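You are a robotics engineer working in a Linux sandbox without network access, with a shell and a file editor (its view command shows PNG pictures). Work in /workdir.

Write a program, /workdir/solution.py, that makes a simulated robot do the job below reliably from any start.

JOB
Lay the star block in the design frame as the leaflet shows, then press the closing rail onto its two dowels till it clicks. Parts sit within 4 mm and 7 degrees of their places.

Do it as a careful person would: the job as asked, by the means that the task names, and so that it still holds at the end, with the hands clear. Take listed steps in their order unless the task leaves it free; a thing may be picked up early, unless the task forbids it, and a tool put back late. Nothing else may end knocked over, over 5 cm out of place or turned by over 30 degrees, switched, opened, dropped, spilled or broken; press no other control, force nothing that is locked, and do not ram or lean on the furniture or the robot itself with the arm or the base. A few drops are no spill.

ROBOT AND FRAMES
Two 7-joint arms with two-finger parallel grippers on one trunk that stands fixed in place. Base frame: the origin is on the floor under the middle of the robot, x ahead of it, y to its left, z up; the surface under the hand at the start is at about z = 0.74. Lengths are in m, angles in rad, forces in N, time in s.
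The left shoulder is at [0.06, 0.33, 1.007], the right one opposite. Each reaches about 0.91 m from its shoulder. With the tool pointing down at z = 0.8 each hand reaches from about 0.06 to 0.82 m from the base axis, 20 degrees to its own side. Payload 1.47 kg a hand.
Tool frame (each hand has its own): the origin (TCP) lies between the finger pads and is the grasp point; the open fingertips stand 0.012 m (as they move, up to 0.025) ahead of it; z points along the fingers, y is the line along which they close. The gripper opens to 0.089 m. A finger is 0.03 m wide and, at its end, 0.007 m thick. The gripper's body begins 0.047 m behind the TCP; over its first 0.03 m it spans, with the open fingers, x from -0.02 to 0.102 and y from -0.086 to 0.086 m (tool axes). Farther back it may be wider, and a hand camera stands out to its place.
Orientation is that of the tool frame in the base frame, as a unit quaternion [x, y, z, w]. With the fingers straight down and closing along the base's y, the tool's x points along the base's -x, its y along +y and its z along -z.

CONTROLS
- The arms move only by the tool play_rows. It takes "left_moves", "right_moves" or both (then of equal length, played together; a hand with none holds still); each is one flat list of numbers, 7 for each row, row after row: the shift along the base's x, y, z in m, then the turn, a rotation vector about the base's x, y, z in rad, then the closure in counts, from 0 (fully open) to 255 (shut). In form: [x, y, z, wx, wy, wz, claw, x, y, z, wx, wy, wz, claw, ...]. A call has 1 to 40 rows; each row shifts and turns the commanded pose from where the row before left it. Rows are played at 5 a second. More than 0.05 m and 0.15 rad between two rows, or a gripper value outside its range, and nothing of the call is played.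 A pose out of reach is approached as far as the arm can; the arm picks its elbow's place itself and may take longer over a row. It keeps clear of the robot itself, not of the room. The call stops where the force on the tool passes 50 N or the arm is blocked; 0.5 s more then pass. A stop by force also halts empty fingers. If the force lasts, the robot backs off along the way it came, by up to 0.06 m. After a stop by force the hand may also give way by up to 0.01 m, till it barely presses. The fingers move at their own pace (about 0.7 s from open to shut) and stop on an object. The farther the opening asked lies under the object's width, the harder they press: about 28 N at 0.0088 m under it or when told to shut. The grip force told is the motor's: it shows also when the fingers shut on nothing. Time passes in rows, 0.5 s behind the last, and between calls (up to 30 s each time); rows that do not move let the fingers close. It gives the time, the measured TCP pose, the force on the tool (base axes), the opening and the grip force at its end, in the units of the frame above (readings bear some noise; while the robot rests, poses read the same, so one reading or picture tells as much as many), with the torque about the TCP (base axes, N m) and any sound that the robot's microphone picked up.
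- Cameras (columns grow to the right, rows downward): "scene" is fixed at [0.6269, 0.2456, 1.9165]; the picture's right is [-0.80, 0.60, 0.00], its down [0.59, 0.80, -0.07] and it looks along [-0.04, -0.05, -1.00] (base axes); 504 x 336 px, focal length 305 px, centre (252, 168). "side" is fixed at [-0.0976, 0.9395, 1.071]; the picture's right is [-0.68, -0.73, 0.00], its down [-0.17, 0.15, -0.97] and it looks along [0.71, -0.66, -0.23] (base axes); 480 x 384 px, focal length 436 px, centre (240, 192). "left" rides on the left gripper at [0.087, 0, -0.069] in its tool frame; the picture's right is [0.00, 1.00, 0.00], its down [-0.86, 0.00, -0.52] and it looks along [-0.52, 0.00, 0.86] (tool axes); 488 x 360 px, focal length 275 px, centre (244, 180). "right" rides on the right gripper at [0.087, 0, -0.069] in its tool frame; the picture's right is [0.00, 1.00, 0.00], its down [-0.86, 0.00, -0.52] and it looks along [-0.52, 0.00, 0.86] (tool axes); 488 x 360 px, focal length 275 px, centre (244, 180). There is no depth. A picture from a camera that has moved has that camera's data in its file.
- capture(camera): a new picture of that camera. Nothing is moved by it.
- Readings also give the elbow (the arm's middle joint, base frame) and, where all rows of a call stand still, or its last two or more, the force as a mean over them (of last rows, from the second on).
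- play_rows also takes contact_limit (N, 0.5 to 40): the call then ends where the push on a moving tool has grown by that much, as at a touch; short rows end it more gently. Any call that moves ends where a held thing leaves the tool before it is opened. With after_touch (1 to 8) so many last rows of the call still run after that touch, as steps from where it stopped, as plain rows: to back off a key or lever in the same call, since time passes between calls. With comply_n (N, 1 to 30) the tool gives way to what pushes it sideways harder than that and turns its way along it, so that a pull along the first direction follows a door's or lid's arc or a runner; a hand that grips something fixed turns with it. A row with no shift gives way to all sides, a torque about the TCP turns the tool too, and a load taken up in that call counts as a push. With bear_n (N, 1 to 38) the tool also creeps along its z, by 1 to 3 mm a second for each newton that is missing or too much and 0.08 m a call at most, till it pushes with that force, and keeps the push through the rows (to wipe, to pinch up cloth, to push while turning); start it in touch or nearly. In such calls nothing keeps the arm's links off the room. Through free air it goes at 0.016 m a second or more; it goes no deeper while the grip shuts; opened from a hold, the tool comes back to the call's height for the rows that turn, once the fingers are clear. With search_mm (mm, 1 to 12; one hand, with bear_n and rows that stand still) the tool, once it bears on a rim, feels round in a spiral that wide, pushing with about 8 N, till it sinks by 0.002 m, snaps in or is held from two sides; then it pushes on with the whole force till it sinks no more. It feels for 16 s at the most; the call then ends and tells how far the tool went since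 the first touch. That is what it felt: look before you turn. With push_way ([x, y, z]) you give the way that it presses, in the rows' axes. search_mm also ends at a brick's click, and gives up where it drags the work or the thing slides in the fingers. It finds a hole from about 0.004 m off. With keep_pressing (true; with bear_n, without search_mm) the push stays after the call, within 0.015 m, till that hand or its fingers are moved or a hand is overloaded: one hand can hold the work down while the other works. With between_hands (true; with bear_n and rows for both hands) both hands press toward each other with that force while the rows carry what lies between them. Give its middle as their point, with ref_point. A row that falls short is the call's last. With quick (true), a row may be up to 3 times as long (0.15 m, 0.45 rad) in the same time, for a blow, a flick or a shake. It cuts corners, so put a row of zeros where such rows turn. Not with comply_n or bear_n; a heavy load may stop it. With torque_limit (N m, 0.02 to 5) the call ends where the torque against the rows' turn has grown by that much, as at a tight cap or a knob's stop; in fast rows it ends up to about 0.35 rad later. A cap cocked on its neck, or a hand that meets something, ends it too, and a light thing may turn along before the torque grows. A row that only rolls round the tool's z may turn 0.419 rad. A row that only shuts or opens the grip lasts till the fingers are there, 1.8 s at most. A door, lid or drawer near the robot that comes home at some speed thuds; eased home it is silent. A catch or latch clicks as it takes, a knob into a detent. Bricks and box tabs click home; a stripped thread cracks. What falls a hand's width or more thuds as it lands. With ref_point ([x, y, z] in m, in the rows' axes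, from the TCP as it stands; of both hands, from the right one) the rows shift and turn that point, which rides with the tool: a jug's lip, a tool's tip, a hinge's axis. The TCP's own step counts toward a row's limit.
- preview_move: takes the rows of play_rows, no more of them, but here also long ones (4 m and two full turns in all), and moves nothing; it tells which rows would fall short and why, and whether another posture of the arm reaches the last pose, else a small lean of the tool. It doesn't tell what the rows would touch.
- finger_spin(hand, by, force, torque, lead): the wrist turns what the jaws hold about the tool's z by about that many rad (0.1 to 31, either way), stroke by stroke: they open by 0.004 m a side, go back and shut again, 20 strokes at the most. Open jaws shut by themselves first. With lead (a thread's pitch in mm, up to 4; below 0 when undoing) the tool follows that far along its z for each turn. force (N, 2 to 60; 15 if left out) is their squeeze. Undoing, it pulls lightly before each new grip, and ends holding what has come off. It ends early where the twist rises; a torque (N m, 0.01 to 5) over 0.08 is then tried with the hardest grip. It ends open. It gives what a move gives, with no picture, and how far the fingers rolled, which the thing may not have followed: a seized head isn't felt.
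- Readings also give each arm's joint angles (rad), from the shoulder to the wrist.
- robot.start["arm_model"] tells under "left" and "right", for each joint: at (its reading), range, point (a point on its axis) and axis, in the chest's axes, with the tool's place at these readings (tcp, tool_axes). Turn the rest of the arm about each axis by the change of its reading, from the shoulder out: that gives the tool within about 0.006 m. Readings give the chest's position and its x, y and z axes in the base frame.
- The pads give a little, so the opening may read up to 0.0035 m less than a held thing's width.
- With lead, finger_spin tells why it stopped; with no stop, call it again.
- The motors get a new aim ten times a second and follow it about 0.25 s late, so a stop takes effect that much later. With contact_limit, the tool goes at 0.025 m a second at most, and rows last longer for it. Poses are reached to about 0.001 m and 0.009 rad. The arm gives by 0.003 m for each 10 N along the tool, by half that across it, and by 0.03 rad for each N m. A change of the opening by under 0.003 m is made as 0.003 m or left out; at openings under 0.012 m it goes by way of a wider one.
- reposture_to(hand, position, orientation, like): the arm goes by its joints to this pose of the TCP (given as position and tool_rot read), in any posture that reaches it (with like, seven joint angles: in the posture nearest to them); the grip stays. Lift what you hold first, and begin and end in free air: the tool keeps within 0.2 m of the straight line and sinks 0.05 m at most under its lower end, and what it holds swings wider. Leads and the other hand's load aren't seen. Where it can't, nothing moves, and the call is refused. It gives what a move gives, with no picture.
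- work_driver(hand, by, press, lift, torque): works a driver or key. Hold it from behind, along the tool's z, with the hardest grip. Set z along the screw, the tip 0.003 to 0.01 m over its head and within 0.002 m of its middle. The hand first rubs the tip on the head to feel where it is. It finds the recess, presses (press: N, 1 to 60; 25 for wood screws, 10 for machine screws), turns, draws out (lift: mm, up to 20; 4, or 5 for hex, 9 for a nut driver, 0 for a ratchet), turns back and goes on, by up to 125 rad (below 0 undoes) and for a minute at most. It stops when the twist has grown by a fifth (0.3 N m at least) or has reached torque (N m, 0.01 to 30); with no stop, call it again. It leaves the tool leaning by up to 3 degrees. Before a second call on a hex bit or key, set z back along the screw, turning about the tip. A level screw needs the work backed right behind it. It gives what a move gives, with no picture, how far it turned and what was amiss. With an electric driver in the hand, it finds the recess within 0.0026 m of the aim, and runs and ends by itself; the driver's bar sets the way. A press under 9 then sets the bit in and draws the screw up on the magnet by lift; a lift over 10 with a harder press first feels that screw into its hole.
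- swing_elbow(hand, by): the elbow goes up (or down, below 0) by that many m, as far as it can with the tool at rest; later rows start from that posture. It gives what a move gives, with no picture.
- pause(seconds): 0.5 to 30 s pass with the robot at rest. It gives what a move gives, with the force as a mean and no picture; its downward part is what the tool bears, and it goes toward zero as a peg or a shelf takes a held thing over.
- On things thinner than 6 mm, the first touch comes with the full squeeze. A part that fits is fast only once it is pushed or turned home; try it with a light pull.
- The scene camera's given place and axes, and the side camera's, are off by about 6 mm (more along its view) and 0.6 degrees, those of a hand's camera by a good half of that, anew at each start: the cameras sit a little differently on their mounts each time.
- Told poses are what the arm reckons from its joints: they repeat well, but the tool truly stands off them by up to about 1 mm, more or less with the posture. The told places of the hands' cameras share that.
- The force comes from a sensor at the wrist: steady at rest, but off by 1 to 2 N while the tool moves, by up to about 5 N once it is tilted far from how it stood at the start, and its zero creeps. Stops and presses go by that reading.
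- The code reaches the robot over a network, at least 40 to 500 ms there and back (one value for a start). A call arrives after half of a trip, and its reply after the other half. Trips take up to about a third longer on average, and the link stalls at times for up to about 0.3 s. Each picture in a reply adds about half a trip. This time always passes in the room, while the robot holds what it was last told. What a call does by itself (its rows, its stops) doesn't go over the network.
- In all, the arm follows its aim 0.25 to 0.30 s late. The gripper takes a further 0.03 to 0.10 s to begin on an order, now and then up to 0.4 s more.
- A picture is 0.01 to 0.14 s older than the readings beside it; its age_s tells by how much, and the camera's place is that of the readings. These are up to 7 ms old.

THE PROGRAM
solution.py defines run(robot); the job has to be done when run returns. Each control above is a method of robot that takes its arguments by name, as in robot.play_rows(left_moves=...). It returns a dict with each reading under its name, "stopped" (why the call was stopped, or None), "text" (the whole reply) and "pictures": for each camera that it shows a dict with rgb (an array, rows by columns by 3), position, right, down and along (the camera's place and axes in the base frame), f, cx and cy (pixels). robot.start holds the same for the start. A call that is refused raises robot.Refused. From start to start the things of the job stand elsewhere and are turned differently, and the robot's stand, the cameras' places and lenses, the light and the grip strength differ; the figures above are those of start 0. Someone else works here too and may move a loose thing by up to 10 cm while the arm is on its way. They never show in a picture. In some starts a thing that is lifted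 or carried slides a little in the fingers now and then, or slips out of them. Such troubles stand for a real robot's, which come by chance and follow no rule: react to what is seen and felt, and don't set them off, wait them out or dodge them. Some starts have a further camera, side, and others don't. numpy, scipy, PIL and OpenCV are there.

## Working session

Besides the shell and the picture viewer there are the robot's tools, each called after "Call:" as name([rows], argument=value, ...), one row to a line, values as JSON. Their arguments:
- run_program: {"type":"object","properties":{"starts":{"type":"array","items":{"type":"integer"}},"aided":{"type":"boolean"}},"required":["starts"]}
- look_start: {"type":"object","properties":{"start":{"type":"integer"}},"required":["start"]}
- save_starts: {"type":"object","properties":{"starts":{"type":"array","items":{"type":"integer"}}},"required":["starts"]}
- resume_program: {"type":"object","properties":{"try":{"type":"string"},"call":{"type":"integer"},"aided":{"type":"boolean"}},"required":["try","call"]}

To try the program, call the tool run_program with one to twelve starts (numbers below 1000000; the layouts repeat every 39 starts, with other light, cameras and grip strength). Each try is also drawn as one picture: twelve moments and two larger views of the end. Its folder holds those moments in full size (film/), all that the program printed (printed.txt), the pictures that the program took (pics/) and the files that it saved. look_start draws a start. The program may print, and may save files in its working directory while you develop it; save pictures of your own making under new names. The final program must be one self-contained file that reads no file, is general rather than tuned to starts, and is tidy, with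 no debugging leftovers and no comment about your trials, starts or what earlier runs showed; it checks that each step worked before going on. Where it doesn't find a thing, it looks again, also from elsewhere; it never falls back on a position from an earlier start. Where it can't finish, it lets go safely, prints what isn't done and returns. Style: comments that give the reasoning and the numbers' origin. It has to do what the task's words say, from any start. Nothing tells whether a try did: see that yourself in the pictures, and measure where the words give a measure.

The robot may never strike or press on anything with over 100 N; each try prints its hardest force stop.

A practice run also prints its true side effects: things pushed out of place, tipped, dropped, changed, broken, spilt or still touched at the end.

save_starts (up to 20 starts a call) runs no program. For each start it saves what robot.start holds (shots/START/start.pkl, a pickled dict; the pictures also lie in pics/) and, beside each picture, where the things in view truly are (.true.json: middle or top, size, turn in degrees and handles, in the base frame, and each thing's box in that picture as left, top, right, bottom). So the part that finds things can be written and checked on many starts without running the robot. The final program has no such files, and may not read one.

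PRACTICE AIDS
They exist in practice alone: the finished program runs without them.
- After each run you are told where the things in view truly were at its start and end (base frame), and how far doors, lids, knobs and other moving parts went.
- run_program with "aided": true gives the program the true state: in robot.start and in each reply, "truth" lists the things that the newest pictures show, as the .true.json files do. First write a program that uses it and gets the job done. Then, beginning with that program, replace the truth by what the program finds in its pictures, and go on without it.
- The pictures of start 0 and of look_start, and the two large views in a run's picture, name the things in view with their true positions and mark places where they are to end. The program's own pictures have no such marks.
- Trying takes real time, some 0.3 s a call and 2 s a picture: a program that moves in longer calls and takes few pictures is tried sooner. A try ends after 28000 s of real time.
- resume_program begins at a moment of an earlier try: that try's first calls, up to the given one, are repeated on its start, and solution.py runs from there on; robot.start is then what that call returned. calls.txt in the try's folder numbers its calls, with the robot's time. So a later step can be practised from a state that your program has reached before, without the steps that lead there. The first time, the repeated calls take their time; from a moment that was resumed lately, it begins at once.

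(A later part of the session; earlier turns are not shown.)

```bash
cd /workdir && cat src/a_head.py src/b_shapes.py src/d_arm.py src/e_plan.py
```

```text
import contextlib
import itertools

import cv2
import numpy as np
from scipy.optimize import least_squares
from scipy.spatial.transform import Rotation

MM, DEG = 1e-3, np.pi / 180
UP = np.array([0.0, 0.0, 1.0])
TABLE_Z = 0.74


# ---------------------------------------------------------------- geometry

def wrap(angle):
    return (angle + np.pi) % (2 * np.pi) - np.pi


def unit(v):
    return v / np.linalg.norm(v)


def rot(vector):
    return cv2.Rodrigues(np.array(vector, float))[0]


def rot_z(angle):
    return rot([0, 0, angle])


def rotvec(matrix):
    return Rotation.from_matrix(matrix).as_rotvec()


class Pose:
    """A rigid placing: pose(points) maps points, pose * other chains two."""

    def __init__(self, p=(0, 0, 0), R=None):
        self.p = np.array(p, float)
        self.R = np.eye(3) if R is None else R

    def __call__(self, points):
        return np.asarray(points) @ self.R.T + self.p

    def __mul__(self, other):
        return Pose(self(other.p), self.R @ other.R)

    def inv(self):
        return Pose(-self.R.T @ self.p, self.R.T)

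    def shifted(self, by):
        return Pose(self.p + by, self.R)

    def raised(self, by):
        return self.shifted(by * UP)

    def backed(self, by):
        """A tool pose drawn back along its fingers."""
        return self.shifted(-by * self.R[:, 2])

    def near(self, other, shift, turn):
        return np.linalg.norm(self.p - other.p) < shift and np.linalg.norm(rotvec(self.R @ other.R.T)) < turn

    @property
    def yaw(self):
        """Heading of the x axis once the z axis is swung upright (or straight down)."""
        R, sign = self.R, np.sign(self.R[2, 2])
        return np.arctan2(R[1, 0] - sign * R[0, 1], R[0, 0] + sign * R[1, 1])

    @property
    def tilt(self):
        return np.arccos(min(1.0, abs(self.R[2, 2])))


def flat(x, y, z, yaw):
    return Pose([x, y, z], rot_z(yaw))


# The hand camera in the tool frame, as given: its axes are right, down and along,
# and it looks 31 degrees back toward the fingers.
CAMERA_PITCH = np.arctan2(0.5157, 0.8568)
CAMERA = Pose([0.087, 0, -0.069], rot([0, -CAMERA_PITCH, 0]) @ rot_z(np.pi / 2))


# ---------------------------------------------------------------- the kit

def rect(x0, x1, y0, y1):
    return np.array([[x0, y0], [x1, y0], [x1, y1], [x0, y1]], float)


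def disc(radius, x=0.0, y=0.0, sides=16):
    """A polygon whose sides touch the circle."""
    a = np.arange(sides) * 2 * np.pi / sides
    return [x, y] + radius / np.cos(np.pi / sides) * np.c_[np.cos(a), np.sin(a)]


def outward(polygon):
    """Unit normals of the sides of an anticlockwise polygon."""
    e = np.roll(polygon, -1, 0) - polygon
    return np.c_[e[:, 1], -e[:, 0]] / np.linalg.norm(e, axis=1)[:, None]


def beyond(polygon, points):
    """How far points lie outside a convex polygon's nearest side (below 0: inside)."""
    n = outward(polygon)
    return (points @ n.T - (n * polygon).sum(1)).max(-1)


def at_height(points, z):
    return np.c_[points, np.full(len(points), z)]


class Prism:
    """A convex polygon drawn out from z0 to z1, kept as half spaces."""

    def __init__(self, polygon, z0, z1):
        self.polygon, self.z0, self.z1 = polygon, z0, z1
        n = outward(polygon)
        self.normals = np.r_[at_height(n, 0), [UP, -UP]]
        self.offsets = np.r_[(n * polygon).sum(1), z1, -z0]
        self.corners = np.r_[at_height(polygon, z0), at_height(polygon, z1)]

    def distance(self, points):
        return (points @ self.normals.T - self.offsets).max(-1)

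    def hides(self, points, eye, margin):
        """Which sight lines from the points to the eye pass through the grown prism."""
        gap = points @ self.normals.T - self.offsets - margin
        rate = (eye - points) @ self.normals.T
        t = -gap / np.where(np.abs(rate) < 1e-12, 1e-12, rate)
        return np.where(rate < 0, t, 0).max(1).clip(0) < np.where(rate >= 0, t, 1).min(1).clip(None, 1)


class Shape:
    """Prisms, with sample points along the edges that a camera may see.

    The first prism is the body; its top face has the thing's colour. Each
    sample has a point, a direction, its side face's normal, and `rise`: the
    height from it to that face's other edge (0 for a printed line).
    """

    def __init__(self, prisms, symmetry=1, spacing=3 * MM, lines=()):
        self.prisms, self.symmetry = prisms, symmetry
        self.outline, self.top = prisms[0].polygon, prisms[0].z1
        self.radius = np.linalg.norm(self.outline, axis=1).max()
        self.pivot = 0.75 * prisms[-1].z1 * UP   # where the fingers hold it
        rows = []
        for index, prism in enumerate(prisms):
            height = prism.z1 - prism.z0
            for a, b, n in zip(prism.polygon, np.roll(prism.polygon, -1, 0), outward(prism.polygon)):
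                for z, rise in ((prism.z1, -height), (prism.z0, height)):
                    for xy in self.along(a, b, spacing):
                        probe = np.r_[xy + n * MM, z + np.sign(rise) * MM]
                        if all(other.distance(probe) > 0 for other in prisms):   # no joint
                            rows.append([*xy, z, *unit(b - a), 0, *n, 0, rise, index])
        for a, b in np.array(lines).reshape(-1, 2, 2):
            rows += [[*xy, self.top, *unit(b - a), 0, 0, 0, 0, 0, -1] for xy in self.along(a, b, spacing)]
        rows = np.array(rows)
        self.points, self.directions, self.normals = rows[:, 0:3], rows[:, 3:6], rows[:, 6:9]
        self.rise, self.on_body = rows[:, 9], rows[:, 10] == 0
        grid = np.mgrid[-self.radius:self.radius:spacing, -self.radius:self.radius:spacing].reshape(2, -1).T
        self.face = at_height(grid[beyond(self.outline, grid) < -2.5 * MM], self.top)

    def hides(self, points, eye, margin):
        return np.any([prism.hides(points, eye, margin) for prism in self.prisms], 0)

    def distance(self, points):
        return np.min([prism.distance(points) for prism in self.prisms], 0)

    def turns(self, pose):
        """The poses in which the shape looks the same."""
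        return [pose * flat(0, 0, 0, 2 * np.pi * k / self.symmetry) for k in range(self.symmetry)]

    def turned_like(self, pose, other):
        return min(self.turns(pose), key=lambda turn: abs(wrap(turn.yaw - other.yaw)))

    @staticmethod
    def along(a, b, spacing):
        """Points along a side that stay clear of its corners."""
        count = min(int(np.linalg.norm(b - a) / spacing) - 1, 30)
        shares = np.arange(1, count + 1) / (count + 1) if count > 0 else np.array([0.5])
        return a + shares[:, None] * (b - a)


# Sizes of the kit, measured from close pictures of it. A patch's origin is
# under its knob, which stands at the square's middle or the triangle's incentre.
PATCH_THICK, KNOB_TOP, KNOB_RADIUS = 6 * MM, 22 * MM, 6.7 * MM
KNOB = Prism(disc(KNOB_RADIUS), PATCH_THICK, KNOB_TOP)
# The knob's top is a button: four dark holes in a ring of plain wood.
BUTTON_HOLES, BUTTON_RING = rect(-1.4 * MM, 1.4 * MM, -1.4 * MM, 1.4 * MM), disc(3.5 * MM, sides=8)
HALF, LEG = 31.1 * MM, 61.3 * MM
INRADIUS = LEG * (1 - 0.5 ** 0.5)
SQUARE = Shape([Prism(rect(-HALF, HALF, -HALF, HALF), 0, PATCH_THICK), KNOB], 4)
TRIANGLE = Shape([Prism(np.array([[0, 0], [LEG, 0], [0, LEG]]) - INRADIUS, 0, PATCH_THICK), KNOB])
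RAIL_HALF, RAIL_WIDTH, RAIL_HEIGHT = 115.8 * MM, 19.7 * MM, 15.8 * MM
RAIL = Shape([Prism(rect(-RAIL_HALF, RAIL_HALF, -RAIL_WIDTH / 2, RAIL_WIDTH / 2), 0, RAIL_HEIGHT)], 2)

BOARD_THICK = 8 * MM   # of the two boards that the parts lie on and around

# The frame's origin is the middle of its floor; x points away from the open side.
CELL, INNER, OUTER = 63.6 * MM, 96.1 * MM, 115.8 * MM
FLOOR_HEIGHT, WALL_HEIGHT = 19 * MM, 8 * MM
DOWEL_X, DOWEL_Y, DOWEL_RADIUS, DOWEL_HEIGHT = -105.7 * MM, 85 * MM, 4 * MM, 12 * MM
FLOOR_Z = TABLE_Z + FLOOR_HEIGHT
DOWEL_TOPS = np.array([[DOWEL_X, y, DOWEL_HEIGHT] for y in (DOWEL_Y, -DOWEL_Y)])
WALLS = [rect(INNER, OUTER, -OUTER, OUTER), rect(-95.7 * MM, INNER, INNER, OUTER),
         rect(-95.7 * MM, INNER, -OUTER, -INNER)]
FRAME = Shape(
    [Prism(rect(-95.7 * MM, INNER, -INNER, INNER), -0.5 * MM, 0),
     Prism(rect(-OUTER, OUTER, -OUTER, OUTER), -FLOOR_HEIGHT, -0.2 * MM)]
    + [Prism(wall, 0, WALL_HEIGHT) for wall in WALLS]
    + [Prism(disc(DOWEL_RADIUS, DOWEL_X, y, 12), 0, DOWEL_HEIGHT) for y in (DOWEL_Y, -DOWEL_Y)],
    spacing=5 * MM,
    lines=[np.array([[-INNER, s], [INNER, s]])[:, ::k] for s in (CELL / 2, -CELL / 2) for k in (1, -1)])

# The leaflet leans back on a wedge. Its origin is the middle of its foot, with x into it;
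# the wedge is a prism along y, so LEAFLET_AXES stands it on the table.
LEAFLET_HALF, LEAFLET_DEPTH, LEAFLET_HEIGHT = 0.21, 0.193, 0.265
LEAFLET_SLOPE = np.arctan2(LEAFLET_HEIGHT, LEAFLET_DEPTH)
LEAFLET = Shape([Prism(np.array([[0, 0], [LEAFLET_DEPTH, 0], [LEAFLET_DEPTH, LEAFLET_HEIGHT]]),
                       -LEAFLET_HALF, LEAFLET_HALF)], spacing=0.05)
LEAFLET_AXES = Pose(R=rot([np.pi / 2, 0, 0]))

SHAPES = {"blue": SQUARE, "yellow": SQUARE, "red": TRIANGLE, "white": TRIANGLE,
          "rail": RAIL, "frame": FRAME}


def star_block():
    """The leaflet's steps in their order, as (kind, pose in the frame): far row, middle row, near row.

    Cells count from -1 to 1, away from the open side and to the left. A split cell is
    given by the corner that holds its red triangle's right angle; the white one is opposite.
    """
    red_corners = {(1, 0): (-1, -1), (0, 1): (1, -1), (0, -1): (-1, 1), (-1, 0): (1, 1)}
    slots = []
    for row in (1, 0, -1):
        for column in (1, -1, 0):   # the middle one last: it then has the whole row's slack
            x, y = row * CELL, column * CELL
            if (row, column) not in red_corners:
                slots.append(("blue" if row else "yellow", flat(x, y, 0, 0)))
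                continue
            red = np.array(red_corners[row, column])
            for kind, corner in sorted((("red", red), ("white", -red)), key=lambda half: -half[1][0]):
                knob = [x, y] + corner * (HALF - INRADIUS)
                slots.append((kind, flat(*knob, 0, np.arctan2(-corner[1], -corner[0]) - np.pi / 4)))
    return slots


SLOTS = star_block()
RAIL_PLACE = flat(DOWEL_X, 0, 0, np.pi / 2)


def gaps(polygon, other, shifts):
    """The gap between two convex polygons, for each shift of the first (below 0: overlap)."""
    def widest(a, b, by):
        n = outward(a)
        return ((b @ n.T).min(0) - (n * a).sum(1) + by @ n.T).max(1)
    return np.maximum(widest(other, polygon, shifts), widest(polygon, other, -shifts))


def footprint(shape, pose):
    return pose(at_height(shape.outline, 0))[:, :2]


# ---------------------------------------------------------------- the arms

class Setback(Exception):
    """A step did not go as planned; the job has to look again."""


FULL_OPENING = 0.0888
STRETCH_LIMIT = 0.642     # of 0.649 m from shoulder to wrist with a straight elbow
TWIST_LIMIT = 155 * DEG   # the last joint ends at 175 degrees
HOVER, CLOSE = 0.09, 0.03   # the hand looks from this far behind a grasp
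STILL = [np.zeros(6)] * 2   # rows that let the arm catch up with its aim
PLAY_TO_PICK, PLAY_TO_LEAVE = 16 * MM, 7 * MM   # the opening, over the width of what is gripped


def grip_width(kind):
    return RAIL_WIDTH if kind == "rail" else 2 * KNOB_RADIUS


def tool_axes(heading, pitch=0.0):
    """Fingers down, with the camera toward heading; pitch leans the fingers that way."""
    return rot_z(heading) @ np.diag([1.0, -1.0, -1.0]) @ rot([0, pitch, 0])


class Arm:
    def __init__(self, robot, side):
        self.robot, self.side = robot, side
        self.sign = 1 if side == "left" else -1
        self.shoulder = np.add(robot.start["chest position"], robot.start["arm_model"][side]["point"][0])
        rest = np.array([0.33, 0.56 * self.sign, 1.05])   # high up, out of the other arm's way
        self.rest, self.rest_joints = Pose(rest, tool_axes(self.bearing(rest))), None
        self.mount, self.table_colour = Pose(), None
        self.bias = None   # once calibrated: how much this arm reckons the frame off its common place
        self.closure, self.sounds = 0, []
        self.load = self.held = None   # the kind of thing in the fingers, and its pose in the tool frame
        self.origin = None             # where that thing lay
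        self.stuck = False
        self.read(robot.start)

    def listen(self, reply):
        self.sounds += [line for line in reply["text"].splitlines() if line.startswith("heard")]
        return reply

    def read(self, reply):
        own = {key[len(self.side) + 1:]: value for key, value in reply.items() if key.startswith(self.side)}
        self.pose = Pose(own["position"], Rotation.from_quat(own["tool_rot"]).as_matrix())
        self.opening, self.force, self.joints = own["width"], np.array(own["ft_force"]), own["joint angles"]
        return self.listen(reply)

    def look(self):
        picture = self.listen(self.robot.capture(camera=self.side))["pictures"][self.side]
        view = View(picture, self.pose, self.mount, self.opening, self.table_colour)
        if self.table_colour is None:
            self.table_colour = view.table_colour
        return view

    def bearing(self, point):
        return np.arctan2(point[1] - self.shoulder[1], point[0] - self.shoulder[0])

    def twist(self, pose):
        """About the last joint's angle: 0 with the camera on the side away from the shoulder."""
        return wrap(pose.yaw - self.bearing(pose.p))

    def stretch(self, pose):
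        """From shoulder to wrist. By the arm model, the wrist is 0.247 m behind the TCP and 0.076 m aside."""
        to_hand = pose.backed(0.247).p - self.shoulder
        along = to_hand @ pose.R[:, 2]
        return np.hypot(along, np.sqrt(to_hand @ to_hand - along ** 2) - 0.076)

    def reaches(self, pose):
        return self.stretch(pose) < STRETCH_LIMIT and abs(self.twist(pose)) < TWIST_LIMIT

    def flipped(self):
        """Near the trunk the wrist may bend through straight; beyond that, reach and twist are not as reckoned here."""
        return self.joints[5] < 0

    def hovers_over(self, grip):
        return self.pose.near(grip.backed(HOVER), 0.03, 12 * DEG)

    def viewpoint(self, point, distance, twist=0.0, pitch=CAMERA_PITCH):
        """A tool pose that shows a point just above the picture's middle, or the nearest in reach."""
        R = tool_axes(self.bearing(point) + twist, pitch)
        pose = Pose(point - R @ CAMERA(distance * unit([0, -0.1, 1])), R)
        while self.stretch(pose) > STRETCH_LIMIT - 0.015:
            pose = pose.shifted(0.01 * unit((self.shoulder - pose.p) * [1, 1, 0]))
        return pose

    def way(self, start, goal, step=0.045):
        """Poses a row apart (0.05 m and 0.15 rad at most), turning the way round that the last joint allows."""
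        joint = self.sign * self.joints[6]
        twist = joint + wrap(self.twist(start) - joint)
        turn = self.twist(goal) - twist + wrap(self.bearing(goal.p) - self.bearing(start.p))
        lean = rotvec(rot_z(-turn) @ goal.R @ start.R.T)
        rows = int(max(np.linalg.norm(goal.p - start.p) / step, np.hypot(turn, np.linalg.norm(lean)) / 0.14)) + 1
        return [Pose(start.p + t * (goal.p - start.p), rot_z(t * turn) @ rot(t * lean) @ start.R)
                for t in np.arange(rows + 1) / rows]

    def send(self, rows, **options):
        """Plays rows of shift and turn, and gives the reason for a stop, if there was one."""
        moves = [float(number) for row in rows[:40] for number in (*row, self.closure)]
        return self.read(self.robot.play_rows(**{self.side + "_moves": moves}, **options))["stopped"]

    def play(self, rows, **options):
        """Tells whether the rows ran to their end. Any stop but a touch that was asked for is a setback."""
        stopped = self.send(rows, **options)
        if stopped and "as much as was asked" not in stopped:
            raise Setback(stopped)
        return not stopped

    def glide(self, goal, step=0.045, **options):
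        way = self.way(self.pose, goal, step)
        rows = [(*(b.p - a.p), *rotvec(b.R @ a.R.T)) for a, b in zip(way, way[1:])]
        return self.play(rows + STILL, **options)

    def move(self, goal):
        """Through free air. A long way takes more than one call."""
        for _ in range(3):
            self.glide(goal)
            if self.pose.near(goal, 3 * MM, 2 * DEG):
                return
        self.stuck = True
        raise Setback(f"the {self.side} hand fell short of its aim")

    def feel(self, goal, force, step=2 * MM):
        """Toward goal until something pushes back with force. The stop comes 0.25 s late, hence short rows."""
        return self.glide(goal, step, contact_limit=force)

    def set_opening(self, opening, now=False):
        """Takes effect with the next move, or now, with the arm at rest."""
        self.closure = round(255 * (1 - opening / FULL_OPENING))
        if now:
            self.play(STILL)

    def holds(self):
        """The pads give, so the opening may read 3.5 mm under the width."""
        return self.load is not None and abs(self.opening - grip_width(self.load)) < 4 * MM

    def release(self):
        """Opens just enough to stay clear of the neighbours, and draws the fingers out lengthwise."""
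        self.load = None
        self.set_opening(min(self.opening + PLAY_TO_LEAVE, FULL_OPENING), now=True)
        self.move(self.pose.backed(HOVER))

    def park(self):
        """The elbow wanders from move to move, which costs reach; at rest it is put back as it first was there."""
        if not self.pose.near(self.rest, 0.02, 0.2):
            with contextlib.suppress(Setback):   # then the way by the joints below gets it there
                self.move(self.rest)
        wandered = self.rest_joints and np.abs(np.subtract(self.joints, self.rest_joints)).max() > 0.7
        if wandered or not self.pose.near(self.rest, 0.02, 0.2):
            posture = {"like": self.rest_joints} if self.rest_joints else {}
            self.read(self.robot.reposture_to(hand=self.side, position=self.rest.p.tolist(), **posture,
                                              orientation=Rotation.from_matrix(self.rest.R).as_quat().tolist()))
        self.rest_joints, self.stuck = self.rest_joints or list(self.joints), False


# ---------------------------------------------------------------- choosing a grasp

CARRY_Z = FLOOR_Z + KNOB_TOP + 0.012   # a load's underside clears the laid knobs at this height


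class Grasp:
    """Tool poses on a thing, with the fingertips' lowest edge at height over its underside.

    The fingers lean by pitch toward heading; the more they lean, the nearer to their lower
    corner they take it. With roll they come down leaning sideways (pick), until the lower
    finger stands on the table 2.5 mm beside the rail, and then roll that into line (hold).
    """

    def __init__(self, kind, cost, height, heading, pitch, ahead=0.0, roll=0.0):
        R, tip, place = tool_axes(0, pitch), fingertip(0.018), flat(0, 0, 0, heading) * flat(ahead, 0, 0, 0)
        touch, lowest = R @ [-0.012 * min(1, pitch / (40 * DEG)), 0, tip], R @ [-0.015, 0, tip]
        self.pick = self.hold = place * Pose([-touch[0], 0, height - lowest[2]], R)
        self.cost, self.roll, self.opening = cost, roll, grip_width(kind) + PLAY_TO_PICK
        if roll:
            self.opening -= 4 * MM   # or the upper finger would stand too high
            half, R = self.opening / 2, rot([roll, 0, 0]) @ R
            tips = [0, np.sign(roll) * (half * np.cos(roll) - RAIL_WIDTH / 2 - 2.5 * MM), (half + 7 * MM) * abs(np.sin(roll))]
            self.pick = place * Pose(tips, R).backed(fingertip(self.opening))


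def grasps(kind):
    """Upright fingers are best, but leaning them outward adds up to 0.18 m of reach."""
    pitches = np.array([15, 25, 35, 45, 55, 62]) * DEG
    if kind != "rail":
        return [Grasp(kind, pitch ** 2 + 2 * ramp(pitch, 45 * DEG, 62 * DEG), PATCH_THICK + 3.5 * MM, heading, pitch)
                for heading in np.arange(0, 360, 15) * DEG for pitch in (5 * DEG, *pitches)]
    # Off its middle, so that the camera sees one end, and best above the patches beside its place.
    places = [(20 * abs(ahead - 0.04), heading, ahead)
              for heading in (0, np.pi) for ahead in (0.04, 0.065, 0.09, -0.05, -0.075)]
    straight = [Grasp(kind, cost + 4 * pitch ** 2 + 100 * (8 * MM - height), height, heading, pitch, ahead)
                for cost, heading, ahead in places for pitch in (0, *pitches) for height in (8 * MM, 4 * MM)]
    # A far rail that lies crosswise is only reached with the fingers leaning sideways.
    rolled = [Grasp(kind, cost + 1.5 + 15 * roll ** 2, 4 * MM, heading, 0, ahead, side * roll)
              for cost, heading, ahead in places for roll in np.arange(8, 31, 3) * DEG for side in (1, -1)]
    return straight + rolled


def box_points(xs, ys, zs):
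    return np.array([[x, s * y, z] for x in xs for y in ys for z in zs for s in (1, -1)])


def hand_points(opening):
    """Points on the fingers, close enough together to meet a knob, and on the palm and the camera."""
    tip, inner = fingertip(opening), opening / 2
    return np.r_[box_points(np.linspace(-0.015, 0.015, 5), (inner, inner + 7 * MM), tip - np.array([0, 0.009, 0.018])),
                 box_points((-0.016, 0, 0.016), (inner + 12 * MM,), tip - np.array([0.02, 0.035])),
                 box_points((-0.02, 0.02), (0, 0.035, 0.07), (-0.047, -0.077)),
                 box_points((-0.045, 0.045), (0, 0.045), (-0.09, -0.15, -0.22)),
                 box_points((0.06, 0.105), (0, 0.04), (-0.047, -0.11))]


def crowding(points, obstacles):
    """A cost for coming within 8 mm of the (shape, pose) obstacles, and within 30 mm of the leaflet."""
    cost = 0.0
    for shape, pose in obstacles:
        local = pose.inv()(points)
        if shape is LEAFLET:   # it is placed to about 15 mm
            cost += (max(0.03 - shape.distance(local).min(), 0) / 0.012) ** 2
        elif np.linalg.norm(local, axis=1).min() < shape.radius + 0.03:
            gap = shape.distance(local).min()
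            cost += ramp(gap, 8 * MM, 0) ** 2 + 20 * ramp(gap, MM, -4 * MM)
    return cost


def strain(arm, grip, lift):
    """A cost for nearing the arm's limits at a tool pose, behind it and over it; infinite beyond them.

    Under a stretch of 0.2 m the elbow is folded flat.
    """
    stretches = [arm.stretch(pose) for pose in (grip, grip.backed(HOVER), grip.raised(lift))]
    twist = abs(arm.twist(grip))
    if max(stretches) > STRETCH_LIMIT - 0.003 or twist > TWIST_LIMIT - 12 * DEG:
        return np.inf
    return (0.5 * ramp(max(stretches), 0.58, STRETCH_LIMIT) ** 2 + 3 * ramp(min(stretches), 0.29, 0.17) ** 2
            + 0.4 * (twist / (120 * DEG)) ** 4)


class Plan:
    """One hand takes a thing, at the tool pose grip, and leaves it at goal, at the tool pose drop."""

    def __init__(self, cost, arm, thing, grasp, goal):
        self.cost, self.arm, self.thing, self.grasp, self.goal = cost, arm, thing, grasp, goal
        self.grip, self.drop = thing.pose * grasp.pick, goal * grasp.hold


def choose_plan(arms, thing, goals, obstacles, failed):
    """The cheapest way for one hand to take a thing to one of the (cost, pose) goals, or None.

    failed lists tool poses at which something went wrong; others are preferred.
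    """
    plans = []
    for arm, grasp in itertools.product(arms, grasps(thing.kind)):
        grip = thing.pose * grasp.pick
        cost = grasp.cost + strain(arm, grip, CARRY_Z - thing.pose.p[2])
        if cost < np.inf:
            cost += 0.15 * (not arm.hovers_over(grip))   # staying saves a second look
            plans += [Plan(cost + more + strain(arm, goal * grasp.hold, CARRY_Z - goal.p[2]), arm, thing, grasp, goal)
                      for more, goal in goals]
    best, limit = None, 25   # beyond that the hand would run into something
    for plan in sorted(plans, key=lambda plan: plan.cost):
        if plan.cost >= limit:
            break
        for tool, opening in ((plan.grip, plan.grasp.opening), (plan.drop, grip_width(thing.kind) + PLAY_TO_LEAVE)):
            points = hand_points(opening)
            plan.cost += crowding(np.concatenate([tool.backed(back)(points) for back in (0, 0.012, CLOSE)]), obstacles)
            plan.cost += 0.7 * sum(tool.near(pose, 0.02, 35 * DEG) for pose in failed)
        if plan.cost < limit:
            best, limit = plan, plan.cost
    return best
```

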